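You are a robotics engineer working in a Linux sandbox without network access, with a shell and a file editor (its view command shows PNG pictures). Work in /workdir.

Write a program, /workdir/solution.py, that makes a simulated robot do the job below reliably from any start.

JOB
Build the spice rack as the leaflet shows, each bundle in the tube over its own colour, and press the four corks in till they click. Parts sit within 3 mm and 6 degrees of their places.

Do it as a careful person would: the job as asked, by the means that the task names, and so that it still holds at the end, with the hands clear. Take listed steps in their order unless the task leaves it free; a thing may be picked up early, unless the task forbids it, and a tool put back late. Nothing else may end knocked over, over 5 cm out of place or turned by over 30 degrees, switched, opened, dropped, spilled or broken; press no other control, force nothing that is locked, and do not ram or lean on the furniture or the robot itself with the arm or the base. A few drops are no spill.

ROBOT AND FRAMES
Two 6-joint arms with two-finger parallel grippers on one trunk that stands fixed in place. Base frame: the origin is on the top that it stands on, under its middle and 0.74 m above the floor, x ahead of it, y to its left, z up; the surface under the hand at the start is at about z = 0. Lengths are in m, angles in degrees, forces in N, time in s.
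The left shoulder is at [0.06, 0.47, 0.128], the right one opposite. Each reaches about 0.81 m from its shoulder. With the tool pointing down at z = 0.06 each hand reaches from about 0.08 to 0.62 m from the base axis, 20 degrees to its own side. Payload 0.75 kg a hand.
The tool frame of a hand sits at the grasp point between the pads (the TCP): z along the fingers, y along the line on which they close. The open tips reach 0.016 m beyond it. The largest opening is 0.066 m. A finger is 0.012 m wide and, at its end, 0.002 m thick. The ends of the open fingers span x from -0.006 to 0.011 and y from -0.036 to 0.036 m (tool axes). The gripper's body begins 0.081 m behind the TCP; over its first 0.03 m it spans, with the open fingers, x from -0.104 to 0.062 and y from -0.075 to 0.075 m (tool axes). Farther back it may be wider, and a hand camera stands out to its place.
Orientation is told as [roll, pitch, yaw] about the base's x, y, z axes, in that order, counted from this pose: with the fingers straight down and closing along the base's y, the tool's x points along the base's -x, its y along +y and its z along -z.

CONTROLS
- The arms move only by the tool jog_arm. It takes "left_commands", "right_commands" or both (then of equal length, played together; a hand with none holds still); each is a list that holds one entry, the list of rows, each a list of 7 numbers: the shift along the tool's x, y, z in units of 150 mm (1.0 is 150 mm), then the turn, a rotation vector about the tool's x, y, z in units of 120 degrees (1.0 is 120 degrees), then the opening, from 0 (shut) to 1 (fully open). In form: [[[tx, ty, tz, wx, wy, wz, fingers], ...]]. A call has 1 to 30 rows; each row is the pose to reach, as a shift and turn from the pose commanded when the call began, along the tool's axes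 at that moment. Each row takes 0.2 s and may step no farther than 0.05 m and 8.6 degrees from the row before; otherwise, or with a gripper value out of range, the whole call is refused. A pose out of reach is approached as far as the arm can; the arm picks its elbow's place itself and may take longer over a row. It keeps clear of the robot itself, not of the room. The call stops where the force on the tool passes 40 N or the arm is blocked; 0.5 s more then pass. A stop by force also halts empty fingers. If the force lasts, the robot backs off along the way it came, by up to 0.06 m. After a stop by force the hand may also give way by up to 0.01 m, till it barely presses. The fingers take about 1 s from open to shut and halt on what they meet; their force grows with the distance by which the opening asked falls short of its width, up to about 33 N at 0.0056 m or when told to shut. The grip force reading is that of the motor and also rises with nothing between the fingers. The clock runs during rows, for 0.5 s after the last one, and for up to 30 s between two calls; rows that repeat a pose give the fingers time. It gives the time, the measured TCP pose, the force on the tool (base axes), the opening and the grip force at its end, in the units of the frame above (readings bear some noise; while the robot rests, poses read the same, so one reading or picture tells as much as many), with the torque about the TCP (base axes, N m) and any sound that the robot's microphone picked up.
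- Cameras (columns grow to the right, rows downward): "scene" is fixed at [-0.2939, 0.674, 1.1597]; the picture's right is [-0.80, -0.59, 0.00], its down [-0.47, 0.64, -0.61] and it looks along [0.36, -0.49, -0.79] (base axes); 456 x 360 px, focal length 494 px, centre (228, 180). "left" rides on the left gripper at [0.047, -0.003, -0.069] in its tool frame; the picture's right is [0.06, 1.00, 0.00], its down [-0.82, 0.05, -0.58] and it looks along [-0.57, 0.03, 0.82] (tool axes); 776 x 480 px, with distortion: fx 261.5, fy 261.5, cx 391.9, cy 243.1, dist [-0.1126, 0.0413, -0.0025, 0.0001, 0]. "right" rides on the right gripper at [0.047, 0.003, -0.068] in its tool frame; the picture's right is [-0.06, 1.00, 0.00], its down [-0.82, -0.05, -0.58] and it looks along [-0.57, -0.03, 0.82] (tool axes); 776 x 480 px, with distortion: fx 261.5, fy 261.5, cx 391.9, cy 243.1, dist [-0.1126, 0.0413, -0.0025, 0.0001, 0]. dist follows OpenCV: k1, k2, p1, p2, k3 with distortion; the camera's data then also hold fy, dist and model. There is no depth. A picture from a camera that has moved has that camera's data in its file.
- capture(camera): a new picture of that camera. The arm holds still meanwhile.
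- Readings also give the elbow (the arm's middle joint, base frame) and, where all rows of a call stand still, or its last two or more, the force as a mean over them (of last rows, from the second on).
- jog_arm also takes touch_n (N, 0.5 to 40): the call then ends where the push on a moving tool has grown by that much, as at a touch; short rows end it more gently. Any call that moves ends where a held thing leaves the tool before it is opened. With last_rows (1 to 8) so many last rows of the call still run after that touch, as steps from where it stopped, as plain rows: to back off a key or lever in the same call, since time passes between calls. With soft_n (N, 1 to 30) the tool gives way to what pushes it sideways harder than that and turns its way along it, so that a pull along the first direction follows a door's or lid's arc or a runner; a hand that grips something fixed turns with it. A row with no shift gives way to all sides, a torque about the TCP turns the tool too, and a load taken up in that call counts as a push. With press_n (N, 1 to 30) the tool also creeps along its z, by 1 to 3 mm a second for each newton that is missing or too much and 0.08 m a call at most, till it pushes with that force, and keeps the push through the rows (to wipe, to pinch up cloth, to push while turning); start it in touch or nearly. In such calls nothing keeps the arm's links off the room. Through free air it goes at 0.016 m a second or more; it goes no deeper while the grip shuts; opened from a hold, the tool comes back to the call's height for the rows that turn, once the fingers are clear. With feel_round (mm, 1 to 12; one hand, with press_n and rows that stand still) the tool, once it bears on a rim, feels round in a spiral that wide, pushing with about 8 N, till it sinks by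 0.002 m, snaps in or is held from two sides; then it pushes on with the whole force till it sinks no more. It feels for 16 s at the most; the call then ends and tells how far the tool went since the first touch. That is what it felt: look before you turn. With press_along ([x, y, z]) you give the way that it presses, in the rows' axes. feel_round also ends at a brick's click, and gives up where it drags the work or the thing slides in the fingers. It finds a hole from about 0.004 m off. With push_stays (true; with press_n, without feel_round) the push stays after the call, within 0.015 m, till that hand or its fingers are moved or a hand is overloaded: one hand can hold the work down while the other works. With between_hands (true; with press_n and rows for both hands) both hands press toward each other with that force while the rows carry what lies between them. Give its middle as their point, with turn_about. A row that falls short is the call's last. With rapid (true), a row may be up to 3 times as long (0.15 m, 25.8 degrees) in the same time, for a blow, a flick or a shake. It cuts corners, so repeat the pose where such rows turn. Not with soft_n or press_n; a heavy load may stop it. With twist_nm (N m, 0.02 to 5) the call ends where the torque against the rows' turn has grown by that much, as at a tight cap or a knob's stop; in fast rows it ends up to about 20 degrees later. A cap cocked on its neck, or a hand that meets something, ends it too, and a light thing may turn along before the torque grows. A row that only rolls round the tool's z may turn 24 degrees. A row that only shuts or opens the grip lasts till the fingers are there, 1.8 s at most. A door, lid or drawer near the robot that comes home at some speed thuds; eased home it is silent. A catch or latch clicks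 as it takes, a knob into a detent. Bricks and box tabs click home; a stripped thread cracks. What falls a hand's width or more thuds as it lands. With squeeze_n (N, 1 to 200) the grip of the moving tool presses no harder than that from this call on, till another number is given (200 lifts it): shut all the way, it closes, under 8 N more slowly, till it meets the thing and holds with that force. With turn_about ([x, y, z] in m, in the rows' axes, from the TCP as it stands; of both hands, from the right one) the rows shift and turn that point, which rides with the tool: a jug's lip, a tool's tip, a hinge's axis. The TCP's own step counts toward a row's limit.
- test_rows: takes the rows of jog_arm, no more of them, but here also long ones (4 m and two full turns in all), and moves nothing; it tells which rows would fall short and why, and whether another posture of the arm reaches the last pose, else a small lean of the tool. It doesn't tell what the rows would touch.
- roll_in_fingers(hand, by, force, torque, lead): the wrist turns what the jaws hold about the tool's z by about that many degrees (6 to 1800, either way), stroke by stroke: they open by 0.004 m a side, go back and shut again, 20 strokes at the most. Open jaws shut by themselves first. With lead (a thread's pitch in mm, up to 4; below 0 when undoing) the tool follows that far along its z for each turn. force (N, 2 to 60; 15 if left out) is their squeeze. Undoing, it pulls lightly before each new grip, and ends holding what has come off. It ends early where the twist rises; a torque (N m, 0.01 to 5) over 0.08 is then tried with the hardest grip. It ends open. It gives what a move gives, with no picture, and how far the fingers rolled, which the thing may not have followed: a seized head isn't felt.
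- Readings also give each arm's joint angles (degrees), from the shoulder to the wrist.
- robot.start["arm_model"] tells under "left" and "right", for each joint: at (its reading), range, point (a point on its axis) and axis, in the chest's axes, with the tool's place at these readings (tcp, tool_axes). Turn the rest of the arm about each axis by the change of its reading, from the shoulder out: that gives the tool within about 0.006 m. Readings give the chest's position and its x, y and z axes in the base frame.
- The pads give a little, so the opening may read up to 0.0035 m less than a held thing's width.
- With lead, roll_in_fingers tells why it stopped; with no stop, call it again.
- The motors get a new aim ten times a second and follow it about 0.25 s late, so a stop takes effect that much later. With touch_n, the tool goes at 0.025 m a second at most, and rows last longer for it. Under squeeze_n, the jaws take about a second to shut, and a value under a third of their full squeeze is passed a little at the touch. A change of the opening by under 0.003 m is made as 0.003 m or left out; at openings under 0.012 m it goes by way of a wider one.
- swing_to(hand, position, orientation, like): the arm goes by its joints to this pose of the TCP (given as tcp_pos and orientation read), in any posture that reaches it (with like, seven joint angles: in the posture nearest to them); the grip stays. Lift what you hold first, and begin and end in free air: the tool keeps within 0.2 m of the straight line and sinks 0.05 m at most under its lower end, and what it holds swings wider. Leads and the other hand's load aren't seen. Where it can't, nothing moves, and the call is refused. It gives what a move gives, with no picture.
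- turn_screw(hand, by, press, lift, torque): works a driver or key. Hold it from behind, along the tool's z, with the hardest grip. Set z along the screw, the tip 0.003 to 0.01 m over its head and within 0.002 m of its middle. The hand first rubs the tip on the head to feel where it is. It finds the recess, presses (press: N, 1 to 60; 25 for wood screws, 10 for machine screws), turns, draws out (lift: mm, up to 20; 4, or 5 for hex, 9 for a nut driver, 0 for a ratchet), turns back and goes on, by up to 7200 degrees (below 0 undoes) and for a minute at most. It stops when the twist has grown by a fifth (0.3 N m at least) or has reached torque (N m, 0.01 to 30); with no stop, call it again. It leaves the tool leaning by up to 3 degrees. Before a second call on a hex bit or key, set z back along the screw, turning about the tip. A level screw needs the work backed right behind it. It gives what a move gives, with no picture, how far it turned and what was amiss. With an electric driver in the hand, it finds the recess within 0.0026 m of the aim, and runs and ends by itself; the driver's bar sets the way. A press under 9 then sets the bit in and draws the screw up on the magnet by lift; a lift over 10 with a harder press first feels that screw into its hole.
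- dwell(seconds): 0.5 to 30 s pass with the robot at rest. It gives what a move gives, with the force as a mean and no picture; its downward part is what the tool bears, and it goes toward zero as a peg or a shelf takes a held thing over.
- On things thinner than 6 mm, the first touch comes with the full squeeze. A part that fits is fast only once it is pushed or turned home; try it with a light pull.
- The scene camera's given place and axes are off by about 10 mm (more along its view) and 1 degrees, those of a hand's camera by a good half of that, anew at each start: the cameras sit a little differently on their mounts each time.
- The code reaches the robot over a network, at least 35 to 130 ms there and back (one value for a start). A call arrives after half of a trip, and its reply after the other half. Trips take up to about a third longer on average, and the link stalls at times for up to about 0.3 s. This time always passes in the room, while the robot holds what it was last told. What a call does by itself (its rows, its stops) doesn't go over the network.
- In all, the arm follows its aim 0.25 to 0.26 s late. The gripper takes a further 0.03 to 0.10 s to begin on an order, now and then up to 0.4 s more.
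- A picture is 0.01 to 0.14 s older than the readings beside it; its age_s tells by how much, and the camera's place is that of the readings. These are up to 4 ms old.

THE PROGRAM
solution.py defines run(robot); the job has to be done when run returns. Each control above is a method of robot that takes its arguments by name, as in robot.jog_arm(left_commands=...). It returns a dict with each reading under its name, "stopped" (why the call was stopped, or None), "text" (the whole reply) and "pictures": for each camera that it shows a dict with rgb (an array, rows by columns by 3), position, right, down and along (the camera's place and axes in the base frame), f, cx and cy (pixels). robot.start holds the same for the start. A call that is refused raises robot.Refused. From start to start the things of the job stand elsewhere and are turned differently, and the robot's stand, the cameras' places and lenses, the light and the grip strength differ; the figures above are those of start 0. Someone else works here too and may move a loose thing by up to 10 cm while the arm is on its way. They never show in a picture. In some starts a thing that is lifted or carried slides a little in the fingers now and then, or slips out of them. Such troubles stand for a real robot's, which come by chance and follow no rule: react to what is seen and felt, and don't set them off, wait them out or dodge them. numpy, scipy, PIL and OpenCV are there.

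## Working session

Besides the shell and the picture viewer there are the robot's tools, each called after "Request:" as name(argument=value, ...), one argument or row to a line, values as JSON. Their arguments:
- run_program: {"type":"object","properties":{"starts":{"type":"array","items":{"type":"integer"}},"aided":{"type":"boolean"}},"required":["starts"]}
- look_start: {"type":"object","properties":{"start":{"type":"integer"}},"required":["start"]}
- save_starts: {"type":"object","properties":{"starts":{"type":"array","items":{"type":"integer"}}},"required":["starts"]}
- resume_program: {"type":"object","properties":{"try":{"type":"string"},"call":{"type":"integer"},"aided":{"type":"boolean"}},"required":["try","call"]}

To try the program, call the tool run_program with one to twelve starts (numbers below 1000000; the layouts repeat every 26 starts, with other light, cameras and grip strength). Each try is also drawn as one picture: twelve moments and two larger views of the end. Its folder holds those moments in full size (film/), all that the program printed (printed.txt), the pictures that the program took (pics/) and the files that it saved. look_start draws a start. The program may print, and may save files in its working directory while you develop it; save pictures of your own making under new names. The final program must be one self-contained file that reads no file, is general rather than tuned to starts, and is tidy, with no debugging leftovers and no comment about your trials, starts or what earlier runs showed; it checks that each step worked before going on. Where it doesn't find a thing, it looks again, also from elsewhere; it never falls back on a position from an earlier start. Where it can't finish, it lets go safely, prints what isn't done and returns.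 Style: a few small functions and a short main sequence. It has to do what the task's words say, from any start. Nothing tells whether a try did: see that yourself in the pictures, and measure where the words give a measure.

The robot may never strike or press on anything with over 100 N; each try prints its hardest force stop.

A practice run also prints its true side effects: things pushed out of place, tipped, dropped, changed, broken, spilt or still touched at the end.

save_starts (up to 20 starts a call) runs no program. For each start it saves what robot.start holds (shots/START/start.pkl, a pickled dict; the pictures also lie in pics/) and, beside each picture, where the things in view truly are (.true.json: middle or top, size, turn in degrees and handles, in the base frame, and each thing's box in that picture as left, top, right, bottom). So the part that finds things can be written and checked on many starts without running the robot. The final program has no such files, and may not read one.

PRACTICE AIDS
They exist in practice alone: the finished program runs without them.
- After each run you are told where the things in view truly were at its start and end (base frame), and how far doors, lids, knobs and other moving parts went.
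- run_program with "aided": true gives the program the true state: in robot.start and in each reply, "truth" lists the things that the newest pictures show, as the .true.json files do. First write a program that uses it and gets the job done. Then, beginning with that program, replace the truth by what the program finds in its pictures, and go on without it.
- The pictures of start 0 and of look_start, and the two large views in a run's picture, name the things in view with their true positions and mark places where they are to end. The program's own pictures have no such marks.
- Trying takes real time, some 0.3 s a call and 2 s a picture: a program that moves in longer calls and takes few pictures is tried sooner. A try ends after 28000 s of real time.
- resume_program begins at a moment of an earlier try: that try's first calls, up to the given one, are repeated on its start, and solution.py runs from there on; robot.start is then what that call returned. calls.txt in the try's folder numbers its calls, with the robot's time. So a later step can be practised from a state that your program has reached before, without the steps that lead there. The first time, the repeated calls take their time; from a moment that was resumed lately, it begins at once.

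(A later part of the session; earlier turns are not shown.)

```bash
cd /workdir && ls -la . src tmp dev && cat src/a_geom.py
```

```text
.:
total 40
drwxr-xr-x  9 agent agent 4096 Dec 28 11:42 .
drwxr-xr-x 22 root  root  4096 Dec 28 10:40 ..
drwxr-xr-x  3 agent agent 4096 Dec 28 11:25 dev
drwxr-xr-x  2 agent agent 4096 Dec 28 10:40 pics
drwxr-xr-x 23 agent agent 4096 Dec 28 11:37 runs
drwxr-xr-x 28 agent agent 4096 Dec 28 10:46 shots
-rw-r--r--  1 agent agent 1012 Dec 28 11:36 solution.py
drwxr-xr-x  2 agent agent 4096 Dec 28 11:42 src
drwxr-xr-x  3 agent agent 4096 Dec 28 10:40 start0
drwxr-xr-x  2 agent agent 4096 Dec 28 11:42 tmp

dev:
total 32
drwxr-xr-x 3 agent agent 4096 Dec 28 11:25 .
drwxr-xr-x 9 agent agent 4096 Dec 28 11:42 ..
drwxr-xr-x 2 agent agent 4096 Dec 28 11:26 __pycache__
-rw-r--r-- 1 agent agent 2553 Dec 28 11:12 cal.py
-rw-r--r-- 1 agent agent 2917 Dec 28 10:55 kin.py
-rw-r--r-- 1 agent agent 1650 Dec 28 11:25 probe.py
-rw-r--r-- 1 agent agent 6260 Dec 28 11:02 vis.py

src:
total 36
drwxr-xr-x 2 agent agent  4096 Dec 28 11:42 .
drwxr-xr-x 9 agent agent  4096 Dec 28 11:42 ..
-rw-r--r-- 1 agent agent  4165 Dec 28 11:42 a_geom.py
-rw-r--r-- 1 agent agent  4205 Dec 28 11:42 b_shapes.py
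-rw-r--r-- 1 agent agent 10840 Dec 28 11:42 c_vision.py

tmp:
total 15928
drwxr-xr-x 2 agent agent    4096 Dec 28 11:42 .
drwxr-xr-x 9 agent agent    4096 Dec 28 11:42 ..
-rw-r--r-- 1 agent agent 2802347 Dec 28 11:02 006_start3.pkl
-rw-r--r-- 1 agent agent 2802363 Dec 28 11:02 006_start7.pkl
-rw-r--r-- 1 agent agent    1115 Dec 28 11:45 a.py
-rw-r--r-- 1 agent agent    1437 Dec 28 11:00 cal.py
-rw-r--r-- 1 agent agent    2289 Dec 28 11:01 cal2.py
-rw-r--r-- 1 agent agent    1610 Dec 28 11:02 cal3.py
-rw-r--r-- 1 agent agent    1577 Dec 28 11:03 cal4.py
-rw-r--r-- 1 agent agent     354 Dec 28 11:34 data.py
-rw-r--r-- 1 agent agent    2188 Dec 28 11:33 dims.py
-rw-r--r-- 1 agent agent     825 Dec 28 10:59 fr.py
-rw-r--r-- 1 agent agent     722 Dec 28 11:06 fr2.py
-rw-r--r-- 1 agent agent     837 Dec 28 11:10 fr3.py
-rw-r--r-- 1 agent agent     926 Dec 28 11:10 fr4.py
-rw-r--r-- 1 agent agent     759 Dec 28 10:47 lay.py
-rw-r--r-- 1 agent agent 1333806 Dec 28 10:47 left0.png
-rw-r--r-- 1 agent agent 1354888 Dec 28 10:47 left1.png
-rw-r--r-- 1 agent agent    1628 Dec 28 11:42 lib.py
-rw-r--r-- 1 agent agent 2224603 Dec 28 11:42 m.png
-rw-r--r-- 1 agent agent 1383644 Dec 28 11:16 m2.png
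-rw-r--r-- 1 agent agent    2389 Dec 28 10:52 meas1.py
-rw-r--r-- 1 agent agent     869 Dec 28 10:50 mont.py
-rw-r--r-- 1 agent agent  949391 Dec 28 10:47 right0.png
-rw-r--r-- 1 agent agent  924913 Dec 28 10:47 right1.png
-rw-r--r-- 1 agent agent 1028464 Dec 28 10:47 s0.png
-rw-r--r-- 1 agent agent 1409123 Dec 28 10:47 s1.png
-rw-r--r-- 1 agent agent    4069 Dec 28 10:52 u.py
"""Builds the spice rack: posts, rail, tubes, bundles, corks.

Both arms are first calibrated on the rack's foot. Each part is then found in the hand cameras,
picked up, measured in the grip by the other hand's camera, eased into its place and checked.
Poses are 4x4 matrices in the base frame, in metres; the shapes are written in millimetres.
"""
import itertools
from collections import namedtuple

import cv2
import numpy as np
from scipy.ndimage import uniform_filter1d
from scipy.optimize import least_squares, linear_sum_assignment
from scipy.spatial import ConvexHull
from scipy.spatial.transform import Rotation

X, Y, Z = np.eye(3)
DEG, MM = np.pi / 180, 1e-3
DOWN = np.diag([-1.0, 1.0, -1.0])
inv, norm = np.linalg.inv, np.linalg.norm


class Trouble(Exception):
    """A step did not work out."""


# ---------------------------------------------------------------- poses and solids

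def rot(vector):
    return cv2.Rodrigues(np.array(vector, float))[0]


def rotvec(matrix):
    return Rotation.from_matrix(matrix[:3, :3]).as_rotvec()


def pose(rotation=np.eye(3), position=(0, 0, 0)):
    matrix = np.eye(4)
    matrix[:3, :3], matrix[:3, 3] = rotation, position
    return matrix


def shift(vector):
    return pose(position=vector)


def twist(six):
    return pose(rot(six[3:]), six[:3])


def flat(x, y, yaw):
    return pose(rot(Z * yaw), (x, y, 0))


def move(matrix, points):
    return np.asarray(points) @ matrix[:3, :3].T + matrix[:3, 3]


def unit(vector):
    return vector / (norm(vector, axis=-1, keepdims=True) + 1e-12)


def bearing(vector):
    return np.arctan2(vector[1], vector[0])


def blend(start, end, share):
    """The pose that lies this share of the way from start to end."""
    turned = rot(rotvec(end @ inv(start)) * share) @ start[:3, :3]
    return pose(turned, start[:3, 3] + (end - start)[:3, 3] * share)


def leaning(azimuth, tilt, roll=0.0):
    """Tool axes with the fingers leaning out of the vertical toward the azimuth."""
    return rot(Z * azimuth) @ rot(-Y * tilt) @ DOWN @ rot(Z * roll)


def disc(radius, z, x=0, corners=24):
    angle = np.arange(corners) * 2 * np.pi / corners
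    radius = radius * (1 + 3.3 / corners ** 2)
    return np.c_[x + radius * np.cos(angle), radius * np.sin(angle), np.full(corners, z)] * MM


def rod(radius, z0, z1, corners=24):
    return np.vstack([disc(radius, z0, 0, corners), disc(radius, z1, 0, corners)])


def rect(xs, ys, z):
    return np.array([[xs[i], ys[j], z] for i, j in ((0, 0), (1, 0), (1, 1), (0, 1))]) * MM


def box(xs, ys, zs):
    return np.vstack([rect(xs, ys, z) for z in zs])


class Hull:
    """Convex pieces, each spanned by two rings of corners: their planes and points on them."""

    def __init__(self, pieces, spacing=10):
        self.planes = np.array([self.faces(piece) for piece in pieces])
        self.skin = np.vstack([self.dots(piece, spacing * MM) for piece in pieces])

    @staticmethod
    def faces(piece):
        planes = np.unique(ConvexHull(piece).equations.round(6), axis=0)
        return np.resize(planes, (14, 4))

    @staticmethod
    def dots(piece, spacing):
        def line(a, b, **options):
            return np.linspace(a, b, int(norm(b - a, axis=-1).max() / spacing) + 2, **options)

        low, high = np.split(piece, 2)
        rings = [*line(low, high), *((end + end.mean(0)) / 2 for end in (low, high))]
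        points = np.vstack([line(a, b)[1:] for ring in rings
                            for a, b in zip(ring, np.roll(ring, 1, 0))])
        return points[np.unique((points / spacing * 1.5).round(), axis=0, return_index=True)[1]]


def planes_of(bodies):
    return np.concatenate([hull.planes @ inv(where) for hull, where in bodies])


def skin_of(bodies):
    return np.vstack([move(where, hull.skin) for hull, where in bodies])


def heights(planes, points):
    """How far each point lies outside each plane: pieces by planes by points."""
    points = np.c_[points, np.ones(len(points))].astype(np.float32)
    return (planes.reshape(-1, 4).astype(np.float32) @ points.T).reshape(len(planes), 14, -1)


def gap(bodies, planes):
    return float(heights(planes, skin_of(bodies)).max(1).min())
```

```bash
cd /workdir && cat src/b_shapes.py && cat src/c_vision.py
```

```text
# ---------------------------------------------------------------- what the parts look like

# A paint is a colour relative to the table top's, as log red/green, log blue/green, log
# brightness and thin-line darkness, and the change of colour to expect on entering its edge.
Paint = namedtuple("Paint", "mean spread edge")
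DARKER, REDDER, YELLOWER = (-0.6, -0.6, -0.6), (1.4, -1.4, 0), (0.6, 0.6, -1.2)
BASALT = Paint((0.15, 0.10, -0.8, 0), (0.09, 0.07, 0.7, 9), None)
PIT = Paint((0.15, 0.08, -2.5, 0), (0.4, 0.4, 1.1, 9), DARKER)
LABEL = Paint((0.3, -0.6, -0.4, 0), (0.9, 0.45, 1.0, 9), None)
BORE = Paint(None, None, DARKER)
WOOD = Paint((0.70, -0.45, -1.0, 0), (0.2, 0.35, 0.8, 9), REDDER)
CORK_TAN = Paint((0.50, -0.44, -0.5, 0), (0.11, 0.17, 0.6, 9), REDDER)
BAND_TAN = Paint((0.39, -0.29, -0.3, 0), (0.12, 0.17, 0.6, 9), REDDER)
GLASS = Paint((0.03, 0.0, -0.2, 0.07), (0.08, 0.07, 0.7, 0.055), "line")
PAPER = Paint((0.15, 0.01, 0.25, 0), (0.08, 0.08, 0.45, 9), None)
SPICES = {
    "vanilla": Paint((0.33, -0.03, -1.7, 0), (0.2, 0.2, 0.8, 9), DARKER),
    "cinnamon": Paint((0.73, -0.52, -1.0, 0), (0.25, 0.4, 0.9, 9), REDDER),
    "lemongrass": Paint((-0.07, -0.78, -0.7, 0), (0.17, 0.42, 0.9, 9), YELLOWER),
    "vetiver": Paint((0.28, -0.34, -0.35, 0), (0.09, 0.15, 0.8, 9), YELLOWER),
}

SOCKETS, POST_HOLES = (-69, -23, 23, 69), (-110, 110)
LABELS = [rect((x - 17, x + 17), (-39, -25), 33) for x in SOCKETS]

# look: painted pieces, the foremost first; rests: the ways it may lie on the table;
# grips: (place along it, width) pairs; reversible: either end may lead.
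Kind = namedtuple("Kind", "name look hull rests grips reversible", defaults=((), False))


def lying(length, radius):
    return pose(rot(Y * np.pi / 2), np.array([-length / 2, 0, radius]) * MM)


def holes(socket, post, z):
    return [disc(socket, z, x) for x in SOCKETS] + [disc(post, z, x) for x in POST_HOLES]


FOOT = Kind("foot", [(PIT, holes(13.4, 7.2, 33)), (LABEL, LABELS),
                     (BASALT, [box((-130, 130), (-42, 42), (3, 33))])],
            Hull([box((-130, 130), (-42, 42), (0, 33))]), [np.eye(4)])
BOARD = np.vstack([rect((0, 1), (-210, 210), 5), rect((149, 150), (-210, 210), 266)])
LEAFLET = Kind("leaflet", [(PAPER, [BOARD])],
               Hull([np.vstack([rect((-6, 190), (-213, 213), 0), rect((145, 160), (-213, 213), 270)])]),
               [np.eye(4)])
RAIL = Kind("rail", [(BORE, holes(13.7, 7.5, 15)), (WOOD, [box((-130, 130), (-23, 23), (0, 15))])],
            Hull([box((-130, 130), (-23, 23), (0, 15))]), [np.eye(4)],
            [(0, 46), (-23, 46), (23, 46), (-46, 46), (46, 46)])
POST = Kind("post", [(WOOD, [rod(10.4, 20, 80), rod(6.9, 0, 100)])],
            Hull([rod(10.5, 20, 80, 12), rod(7, 0, 100, 12)]), [lying(100, 10.5)],
            [(64, 21), (70, 21)], True)
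TUBE = Kind("tube", [(BAND_TAN, [rod(13.3, 128, 140)]), (GLASS, [rod(11.3, 3, 160)])],
            Hull([rod(13, 0, 160, 12)]), [lying(160, 13)], [(134, 26), (147, 26)])
CORK = Kind("cork", [(CORK_TAN, [rod(14.4, 12, 25.5), np.vstack([disc(9, 0), disc(10.2, 12)])])],
            Hull([rod(14.5, 12, 26, 12), rod(10, 0, 12, 12)]), [np.eye(4)], [(19, 29)])
BUNDLES = {name: Kind(name, [(paint, [rod(7, 0, 136)])], Hull([rod(8, 0, 136, 12)]),
                      [lying(136, 8)], [(118, 16), (126, 16)], True)
           for name, paint in SPICES.items()}

FINGER = Hull([np.vstack([rect((-6, 6), (0, 2), 16), rect((-38, 38), (0, 26), -50)]),
               box((-35, 35), (0, 26), (-76, -50))], 7)
HAND = Hull([box((-38, 32), (-77, 77), (-103, -73)), box((30, 64), (-18, 18), (-120, -62)),
             box((-110, -30), (-27, 27), (-135, -86)), rod(38, -235, -100, 8)], 18)
FOREARM = Hull([rod(38, -30, 270, 8)], 35)
ARM_BASE = Hull([rod(100, -128, -70, 12), rod(58, -70, 100, 12)], 50)
TRUNK = Hull([rod(55, 0, 70, 12), rod(35, 70, 900, 12)], 200)
TABLE = Hull([box((-2000, 2000), (-2000, 2000), (-500, 0))], 4000)


class Part:
    def __init__(self, kind, where):
        self.kind, self.pose, self.home = kind, where, False

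    @property
    def body(self):
        return self.kind.hull, self.pose

    @property
    def middle(self):
        return move(self.pose, self.kind.hull.skin.mean(0))


# ---------------------------------------------------------------- seeing

def remap(image, pixels):
    pixels = pixels.astype(np.float32)
    return cv2.remap(image, pixels[..., 0], pixels[..., 1], cv2.INTER_LINEAR,
                     borderMode=cv2.BORDER_REPLICATE)


class View:
    """A hand camera's picture, the camera's pose, and the planes of what blocks its sight."""

    def __init__(self, picture, camera, blocks, table_colour=None):
        self.camera, self.eye, self.blocks = camera, camera[:3, 3], blocks
        self.focal = np.array([picture["f"], picture["fy"]])
        self.centre, self.lens = np.array([picture["cx"], picture["cy"]]), picture["dist"]
        self.rgb = cv2.GaussianBlur(picture["rgb"].astype(np.float32), (0, 0), 0.7) + 6
        self.table_colour = self.commonest() if table_colour is None else table_colour
        self.rgb *= 130 / self.table_colour

    def commonest(self):
        """The table's colour: the commonest among the bright spots where the table is."""
        spots = np.mgrid[0.08:0.55:0.01, -0.5:0.5:0.01, 0:1].reshape(3, -1).T
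        colours = remap(self.rgb, self.pixel(spots[self.sees(spots)])[None])[0]
        colours = colours[colours[:, 1] > np.percentile(colours[:, 1], 30)]
        redness = colours[:, 0] / colours[:, 1]
        return np.median(colours[redness < np.percentile(redness, 20) + 0.03], 0)

    def pixel(self, points):
        local = (points - self.eye) @ self.camera[:3, :3]
        x, y = (local[..., i] / np.maximum(local[..., 2], 1e-3) for i in (0, 1))
        k1, k2, p1, p2, _ = self.lens
        r = np.minimum(x * x + y * y, 4)
        scale = 1 + r * (k1 + r * k2)
        return np.stack([x * scale + 2 * p1 * x * y + p2 * (r + 2 * x * x),
                         y * scale + 2 * p2 * x * y + p1 * (r + 2 * y * y)], -1) * self.focal + self.centre

    def sees(self, points):
        inside = (abs(self.pixel(points) - self.centre) < self.centre - 12).all(1)
        return inside & in_sight(self.eye, points, self.blocks)

    def contour(self, piece):
        """Points along a convex piece's silhouette, their pixels and outward normals."""
        local = (piece - self.eye) @ self.camera[:3, :3]
        depth = np.maximum(local[:, 2:], 0.012)
        flatly = local[:, :2] / depth
        order = cv2.convexHull(flatly.astype(np.float32), returnPoints=False)[:, 0]
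        order = np.r_[order, order[0]]
        run = np.r_[0, np.cumsum(norm(np.diff(flatly[order], axis=0), axis=1))]
        count = int(np.clip(run[-1] * self.focal[0] / 2.5, 8, 500))
        at = np.interp((np.arange(count) + 0.5) * run[-1] / count, run, np.arange(len(run)))
        a, b, share = order[at.astype(int)], order[at.astype(int) + 1], (at % 1)[:, None]
        wa, wb = (1 - share) / depth[a], share / depth[b]
        points = (piece[a] * wa + piece[b] * wb) / (wa + wb)
        pixels = self.pixel(points)
        along = self.pixel(points + 1e-3 * (piece[b] - piece[a])) - pixels
        return points, pixels, unit(along[:, ::-1] * (1, -1))

    def outline(self, look, where):
        """The visible edges of a part at this pose, piece by piece."""
        def free(mask, pixels):
            return remap(mask, pixels[None])[0] < 128

        cover, edges = np.zeros(self.rgb.shape[:2], np.uint8), []
        for paint, pieces in look:
            contours, before = [self.contour(move(where, piece)) for piece in pieces], cover.copy()
            for _, pixels, _ in contours:
                cv2.fillPoly(cover, [np.clip(pixels * 8, -1e5, 1e5).astype(np.int32)], 255, shift=3)
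            for points, pixels, normals in contours:
                ok = free(cover, pixels + 2 * normals) & free(before, pixels - 2 * normals)
                ok &= self.sees(points)
                if ok.sum() > 2:
                    edges.append((paint, points[ok], pixels[ok], normals[ok]))
        return edges

    def strength(self, paint, pixels, normals, offsets):
        """How well the paint's edge shows at each of these offsets along the normals."""
        def colour(extra):
            return remap(self.rgb, pixels[:, None] + (offsets + extra)[:, None] * normals[:, None])

        if paint.edge == "line":
            dip = np.minimum(colour(-2.5), colour(2.5)).mean(2) - colour(0).mean(2)
            return 4 * uniform_filter1d(np.clip(dip, -6, 6), 11, axis=0)
        step = colour(-1) - colour(1)
        return uniform_filter1d(norm(step, axis=2) if paint.edge is None else step @ paint.edge, 3, axis=0)

    def edges(self, look, where, span):
        """Rows of: outline point, its pixel shift per metre, offset to the edge found, weight."""
        rows, offsets = [np.zeros((0, 8))], np.arange(-span, span + 0.1, 0.5)
        for paint, points, pixels, normals in self.outline(look, where):
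            strength = self.strength(paint, pixels, normals, offsets)
            best = (strength * np.exp(-0.5 * (offsets / span) ** 2)).argmax(1).clip(1, len(offsets) - 2)
            a, b, c = (strength[np.arange(len(best)), best + i] for i in (-1, 0, 1))
            offset = offsets[best] + 0.25 * np.clip((a - c) / np.minimum(a - 2 * b + c, -1e-6), -2, 2)
            nudged = self.pixel(points[:, None] + 1e-5 * np.eye(3)) - pixels[:, None]
            slope = (nudged * normals[:, None]).sum(2) / 1e-5
            rows.append(np.c_[points, slope, offset, np.clip(b / 12 - 0.3, 0, 1)])
        return np.vstack(rows)


def in_sight(eye, points, planes):
    """Which of the points no convex piece hides from the eye."""
    start, end = heights(planes, eye[None]), heights(planes, points)
    near = ~((start > 0) & (end > 0)).any(1).all(1)
    start, end = start[near], end[near]
    crossing = start / np.where(start == end, 1e-9, start - end)
    enter = np.where(start > 0, np.where(end > 0, 2, crossing), 0).max(1)
    leave = np.where((start <= 0) & (end > 0), crossing, 1).min(1)
    return (enter >= leave).all(0)


Fit = namedtuple("Fit", "pose score cover")


def fit(views, look, guess, spread, frame=None, spans=(6, 4, 3, 2, 2), start=(0,) * 6):
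    """Moves the guess till its outline lies on the pictures' edges.

    spread: the expected error in mm and degrees, along and about the axes of the frame.
    The score is the share of the outline that found its edge."""
    frame = shift(guess[:3, 3]) if frame is None else frame
    prior = np.diag(1 / (np.array(spread) * np.repeat([MM, DEG], 3)) ** 2)
    error = np.array(start, float)
    for span in spans:
        where = frame @ twist(error) @ inv(frame) @ guess
        rows = np.vstack([view.edges(look, where, span) for view in views])
        slope = rows[:, 3:6] @ frame[:3, :3]
        slope = np.c_[slope, np.cross(move(inv(frame), rows[:, :3]) - error[:3], slope)]
        wanted = rows[:, 6] + slope @ error
        for tolerance in np.geomspace(span, max(span / 5, 0.4), 6):
            weight = rows[:, 7] / (1 + ((wanted - slope @ error) / tolerance) ** 2) ** 2
            stiffness = slope.T @ (slope * weight[:, None]) + prior
            error = np.linalg.solve(stiffness, slope.T @ (weight * wanted))
    score = (rows[:, 7] * (abs(wanted - slope @ error) < 0.9)).sum() / max(len(rows), 30)
    return Fit(frame @ twist(error) @ inv(frame) @ guess, score, inv(stiffness))


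CELL = 0.002


class Map:
    """The views' colours laid out on a level plane, seen from above."""

    def __init__(self, views, height, low, high):
        self.low = np.array(low[:2])
        xs, ys = (np.arange(a, b, CELL) for a, b in zip(low[:2], high[:2]))
        spots = np.stack(np.meshgrid(xs, ys, [height]), -1)[:, :, 0]
        total, weights = 0, 1e-12
        for view in views:
            coarse = spots[::3, ::3]
            seen = view.sees(coarse.reshape(-1, 3)).reshape(coarse.shape[:2])
            seen = seen.repeat(3, 0).repeat(3, 1)[:len(ys), :len(xs)]
            ray = view.eye - spots
            weight = seen * (ray[..., 2] / norm(ray, axis=2)) ** 12 / ray[..., 2] ** 2
            total = total + weight[..., None] * remap(colour_measures(view.rgb), view.pixel(spots))
            weights = weights + weight
        self.colours, self.seen = total / weights[..., None], (weights > 1e-3).astype(np.float32)

    def matches(self, kind, rest):
        """For each cell the best match of the part's top view, and the turn that gives it."""
        look = [(paint, pieces) for paint, pieces in kind.look]
        painted = [None if paint.mean is None else likeness(self.colours, paint) * self.seen
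                   for paint, _ in look]
        radius = max(norm(move(rest, piece)[:, :2], axis=1).max() for _, pieces in look for piece in pieces)
        size, best, turns = int(radius / CELL) + 5, np.full(self.seen.shape, -1.0), np.zeros(self.seen.shape)
        for yaw in np.arange(0, 2 * np.pi, max(3 * DEG, 0.005 / radius)):
            cover, scores = np.zeros((2 * size + 1,) * 2, np.uint8), []
            for (paint, pieces), image in zip(look, painted):
                inside = top_view(paint, [move(flat(0, 0, yaw) @ rest, piece) for piece in pieces], size)
                inside, cover = inside & ~cover, cover | inside
                if image is not None:
                    rim = cv2.dilate(inside, np.ones((5, 5))) & ~inside
                    stencil = inside / inside.sum() - rim / rim.sum()
                    scores.append(cv2.filter2D(image, -1, stencil, borderType=cv2.BORDER_CONSTANT))
            score = np.mean(scores, 0)
            turns[score > best], best = yaw, np.maximum(best, score)
        return best, turns

    def candidates(self, kind, count):
        """Likely poses of a part on the table, the best first."""
        found = []
        for rest in kind.rests:
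            best, turns = self.matches(kind, rest)
            rows, columns = np.nonzero((best == cv2.dilate(best, np.ones((11, 11)))) & (best > 0.15))
            found += [(best[r, c], flat(*(self.low + CELL * np.array([c, r])), turns[r, c]) @ rest)
                      for r, c in zip(rows, columns)]
        return sorted(found, key=lambda item: -item[0])[:count]


def colour_measures(rgb):
    logs = np.log(rgb / 130)
    bright = logs.mean(2)
    dip = cv2.morphologyEx(bright, cv2.MORPH_BLACKHAT, np.ones((5, 5)))
    return np.dstack([logs[..., 0] - logs[..., 1], logs[..., 2] - logs[..., 1], bright, dip])


def likeness(colours, paint):
    return (1 / (1 + (((colours - paint.mean) / paint.spread) ** 2).sum(-1) ** 2)).astype(np.float32)


def top_view(paint, pieces, size):
    mask = np.zeros((2 * size + 1,) * 2, np.uint8)
    for piece in pieces:
        corners = cv2.convexHull(((piece[:, :2] / CELL + size) * 8).astype(np.int32))
        if paint.edge == "line":
            cv2.polylines(mask, [corners], True, 1, 2, shift=3)
        else:
            cv2.fillConvexPoly(mask, corners, 1, shift=3)
    return mask
```

```bash
cd /workdir && cat dev/kin.py dev/cal.py dev/probe.py tmp/lib.py
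```

```text
import numpy as np, cv2
from scipy.spatial.transform import Rotation as Rot
X,Y,Z=np.eye(3); DEG=np.pi/180
R0=np.diag([-1.,1,-1])
def rot(v): return cv2.Rodrigues(np.array(v,float))[0]
def rotvec(R): return Rot.from_matrix(R[:3,:3]).as_rotvec()
def pose(R=np.eye(3),p=(0,0,0)):
    M=np.eye(4); M[:3,:3]=R; M[:3,3]=p; return M
inv=np.linalg.inv
def unit(v): return np.asarray(v,float)/np.linalg.norm(v)
LIM=np.array([[-175,175],[-104,70],[2,178],[-175,175],[-105,126],[-175,175]])*DEG
class Arm:
    def __init__(s,robot,side,start=None):
        s.robot,s.side=robot,side; st=start or robot.start
        m=st['arm_model'][side]; P=np.array(m['point'])
        s.sign=np.array([1,1,1,1,1,1.]) if side=='right' else np.array([-1,1,1,-1,1,-1.])
        s.sh=P[1]+st['chest position']
        s.l1,s.l2,s.l3=[np.linalg.norm(v) for v in (P[3]-P[1],P[5]-P[3],m['tcp']-P[5])]
        s.bend=np.arccos((P[3]-P[1])[2]/s.l1)*np.sign((P[3]-P[1])@(P[5]-P[1])*1)-m['at'][1]*DEG
        s.bend=np.arctan2(.06,.3)
        s.note(st); s.cmd=s.tcp.copy(); s.open=1
    def note(s,r):
        s.r=r; s.tcp=pose(Rot.from_euler('xyz',r[s.side+'_orientation'],degrees=True).as_matrix()@R0,r[s.side+'_tcp_pos'])
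        s.q=np.delete(r[s.side+'_joint angles'],2)*s.sign*DEG; return r
    def fk(s,q):
        A=rot(Z*q[0]); F=A@rot(Y*(q[1]+q[2])); R=F@rot(Z*q[3])@rot(Y*q[4])@rot(Z*q[5])
        return pose(R,s.sh+A@rot(Y*(q[1]+s.bend))@Z*s.l1+F@Z*s.l2+R@Z*s.l3)
    def ik(s,M,near=None,margin=0):
        w=M[:3,3]-M[:3,2]*s.l3-s.sh; d=np.linalg.norm(w); c=(d*d-s.l1**2-s.l2**2)/(2*s.l1*s.l2)
        if abs(c)>1: return None
        k=np.arccos(c); a=np.arctan2(w[1],w[0]); u=np.arccos(w[2]/d)-np.arctan2(s.l2*np.sin(k),s.l1+s.l2*c)
        W=(rot(Z*a)@rot(Y*(u+k))).T@M[:3,:3]; out=[]
        for g in (1,-1):
            q=np.array([a,u-s.bend,k+s.bend,np.arctan2(g*W[1,2],g*W[0,2]),g*np.arccos(np.clip(W[2,2],-1,1)),np.arctan2(g*W[2,1],-g*W[2,0])])
            if (q>LIM[:,0]+margin).all() and (q<LIM[:,1]-margin).all(): out.append(q)
        near=s.q if near is None else near
        return min(out,key=lambda q:abs(q-near).sum(),default=None)
    def swing(s,M,q=None):
        q=s.ik(M) if q is None else q
        o=Rot.from_matrix(M[:3,:3]@R0).as_euler('xyz',degrees=True).tolist()
        s.note(s.robot.swing_to(hand=s.side,position=M[:3,3].tolist(),orientation=o,like=np.insert(q*s.sign/DEG,2,0).tolist())); s.cmd=M.copy()
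    def rows(s,Ms,**kw):
        rows=[]
        for M in Ms:
            D=inv(s.cmd)@M; rows.append([*(D[:3,3]/.15),*(rotvec(D)/(120*DEG)),s.open])
        r=s.note(s.robot.jog_arm(**{s.side+'_commands':[np.array(rows).tolist()]},**kw)); s.cmd=Ms[-1].copy(); return r
    def snap(s): return {**s.r,**s.robot.capture(camera=s.side)}
def tool(p,az,tilt,flip=False):
    """fingers lean out along az; flip: camera on the outer side"""
    return pose(rot(Z*az)@rot(-Y*tilt)@R0@rot(Z*np.pi*flip),p)
from vis import *
from scipy.optimize import least_squares
def twist(x): return pose(rot(x[3:6]),x[:3])
def flat(x,y,yaw,z=0): return pose(rot(Z*yaw),[x,y,z])
def mount(a,st):
    return inv(a.tcp)@View(st['pictures'][a.side]).C
def solve(A,obs,F):
    """obs: (side,q,camera-from-foot,cov in world,view pose)"""
    def res(x):
        F=flat(*x[:3]); r=[x[3:]/np.tile([.02,.02,.02,.06,.06,.06,.006,.006,.006,.01,.01,.01],2)]
        for h,q,M,cov,C in obs:
            a=A[h]; y=x[3:15] if h=='left' else x[15:]
            N=C@inv(a.fk(q+y[:6])@a.H0@twist(y[6:]))@F
            e=np.r_[(N-M)[:3,3],rotvec(N@inv(M))]
            r.append(np.linalg.solve(np.linalg.cholesky(4*cov+np.diag([2e-4]*3+[1e-3]*3)**2),e))
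        return np.concatenate(r)
    s=least_squares(res,np.r_[F[:2,3],np.arctan2(F[1,0],F[0,0]),np.zeros(24)],x_scale=1e-3,loss='soft_l1',f_scale=2); x=s.x
    for h,y in (('left',x[3:15]),('right',x[15:])): A[h].off=y[:6]; A[h].H=A[h].H0@twist(y[6:])
    return flat(*x[:3]),s.fun[24:].reshape(-1,6)
def darkmask(v):
    v.hidden=cv2.dilate(cv2.morphologyEx((v.rgb.max(2)<52).astype(np.uint8),cv2.MORPH_OPEN,np.ones((9,9))),np.ones((9,9))); v.hidden[:185]=0; return v
def calibrate(robot,A,F,log):
    obs=[]
    for h,a in A.items():
        a.H0=a.H=mount(a,robot.start); a.off=np.zeros(6)
    for h,a in A.items(): a.swing(tool([.25,a.sh[1]*.8,.25],0,0))
    for h,a in A.items():
        c=F[:3,3]; az0=np.arctan2(*(c-a.sh)[1::-1]); s=np.sign(az0)
        for daz,tilt,flip,dist in [(0,10,0,.24),(-35,25,0,.18),(35,25,0,.18),(0,40,0,.18),(-80,10,0,.2),(-100,10,1,.22),(-50,50,1,.18),(-20,25,1,.2)]:
            M=tool([0,0,0],az0+s*daz*DEG,tilt*DEG,flip); d=M[:3,:3]@rot(-Y*14*DEG)@Z
            M[:3,3]=c+[0,0,.033]-d*dist-M[:3,:3]@[.047,0,-.069]
            q=a.ik(M,np.zeros(6),.1)
            if q is None or M[2,3]<.09 or M[0,3]>.42: print('skip',h,daz,tilt); continue
            try: a.swing(M,q)
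            except robot.Refused as e: print(e); continue
            q=a.ik(a.tcp); r=a.snap(); v=darkmask(View(r['pictures'][h],a.fk(q+a.off)@a.H))
            M,sc,cov=max((fit([v],FOOT,v.slide(FOOT,pose(p=unit(F[:3,3]-v.C[:3,3])*k)@F,36),[.02]*3+[.07]*3,(10,8,6,4,3,2,2)) for k in(-.015,0,.015)),key=lambda t:t[1])
            print(h,daz,tilt,round(sc,2),np.round((M-F)[:3,3]*1000,1))
            if sc>.7: obs.append((h,q,M,cov,v.C)); F,res=solve(A,obs,F)
        a.swing(tool([.25,a.sh[1]*.8,.25],0,0))
    print(np.round(res,1)); print(F[:3,3],[(a.off/DEG,(inv(a.H0)@a.H)[:3,3]*1000) for a in A.values()])
    return F
from cal import *
import pickle
def tfoot(r,F=None):
    for t in r['truth']:
        if 'foot' in t['name']: return flat(*t['centre'][:2],t['yaw']*DEG)
    return F
def calib(robot,A):
    F0=tfoot(robot.start)
    for h,a in A.items(): a.H0=a.H=mount(a,robot.start); a.off=np.zeros(6)
    for h,a in A.items(): a.swing(tool([.25,a.sh[1]*.8,.25],0,0))
    while True:
        F=F0; obs=[]; moved=False
        for h,a in A.items():
            c=F[:3,3]; az0=np.arctan2(*(c-a.sh)[1::-1]); s=np.sign(az0)
            for daz,tilt,flip,dist in [(0,10,0,.24),(-35,25,0,.18),(35,25,0,.18),(0,40,0,.18),(-80,10,0,.2),(-100,10,1,.22),(-50,50,1,.18),(-20,25,1,.2)]:
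                M=tool([0,0,0],az0+s*daz*DEG,tilt*DEG,flip); d=M[:3,:3]@rot(-Y*14*DEG)@Z
                M[:3,3]=c+[0,0,.033]-d*dist-M[:3,:3]@[.047,0,-.069]
                q=a.ik(M,np.zeros(6),.1)
                if q is None or M[2,3]<.09 or M[0,3]>.42: continue
                try: a.swing(M,q)
                except robot.Refused as e: continue
                q=a.ik(a.tcp); r=a.snap(); v=darkmask(View(r['pictures'][h],a.fk(q+a.off)@a.H))
                if abs(tfoot(r,F0)-F0).max()>.003: F0=tfoot(r); moved=True; break
                M,sc,cov=max((fit([v],FOOT,v.slide(FOOT,pose(p=unit(F[:3,3]-v.C[:3,3])*k)@F,36),[.02]*3+[.07]*3,(10,8,6,4,3,2,2)) for k in(-.015,0,.015)),key=lambda t:t[1])
                if sc>.7: obs.append((h,q,M,cov,v.C)); F,res=solve(A,obs,F)
            a.swing(tool([.25,a.sh[1]*.8,.25],0,0))
            if moved: break
        if not moved: break
    print(len(obs),'res',round(abs(res).max(),1),'foot err',np.round((F-F0)[:2,3]*1000,1))
    return F
import glob,pickle,time,sys
for _f in sorted(glob.glob('/workdir/src/*.py')): exec(compile(open(_f).read(),_f,'exec'))
np.set_printoptions(precision=2,suppress=True,linewidth=170)
def show(v,look,M,s=3,pad=15,gain=1.3,box=None):
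    ol=v.outline(look,M)
    if not ol: return np.zeros((20,20,3),np.uint8)
    uv=np.vstack([o[2] for o in ol]); h,w=v.rgb.shape[:2]
    x0,y0=np.maximum(uv.min(0)-pad,0).astype(int); x1,y1=np.minimum(uv.max(0)+pad,(w,h)).astype(int)
    if box: x0,y0,x1,y1=box
    im=cv2.resize(np.clip(v.rgb[y0:y1,x0:x1]*gain,0,255).astype(np.uint8),None,fx=s,fy=s,interpolation=cv2.INTER_CUBIC)
    for a,b in uv[::1 if s>=2 else 2]: cv2.circle(im,(int((a-x0+.5)*s),int((b-y0+.5)*s)),0 if s<4 else 1,(0,255,255),-1)
    return im
def sheet(ims,out='/workdir/tmp/m.png',W=1500):
    from PIL import Image
    x=y=hh=0; pl=[]
    for im in ims:
        if x+im.shape[1]>W and x: x=0; y+=hh+3; hh=0
        pl.append((x,y,im)); x+=im.shape[1]+3; hh=max(hh,im.shape[0])
    S=Image.new('RGB',(W,y+hh))
    for x,y,im in pl: S.paste(Image.fromarray(im),(x,y))
    S.save(out)
def datasets(pat='runs/012_start*/log.pkl'):
    for f in sorted(glob.glob('/workdir/'+pat)):
        st,F,cal,LOG=pickle.load(open(f,'rb'))
        tf=[t for l in LOG[:10] for t in l['truth'] if 'foot' in t['name']][0]; d=np.r_[F[:2,3]-tf['centre'][:2],0]
        yield f.split('/')[3],st,F,cal,LOG,d
def fingers(T,w): return [(FINGER,T@pose(rot(Z*a))@shift(Y*w/2)) for a in(0,np.pi)]
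def view(l,col=None,extra=[]):
    b=planes_of(fingers(l['T'][l['side']],l['w'][l['side']])+extra); b[...,3]-=.003
    return View(l['pic'],l['C'],b,col)
```

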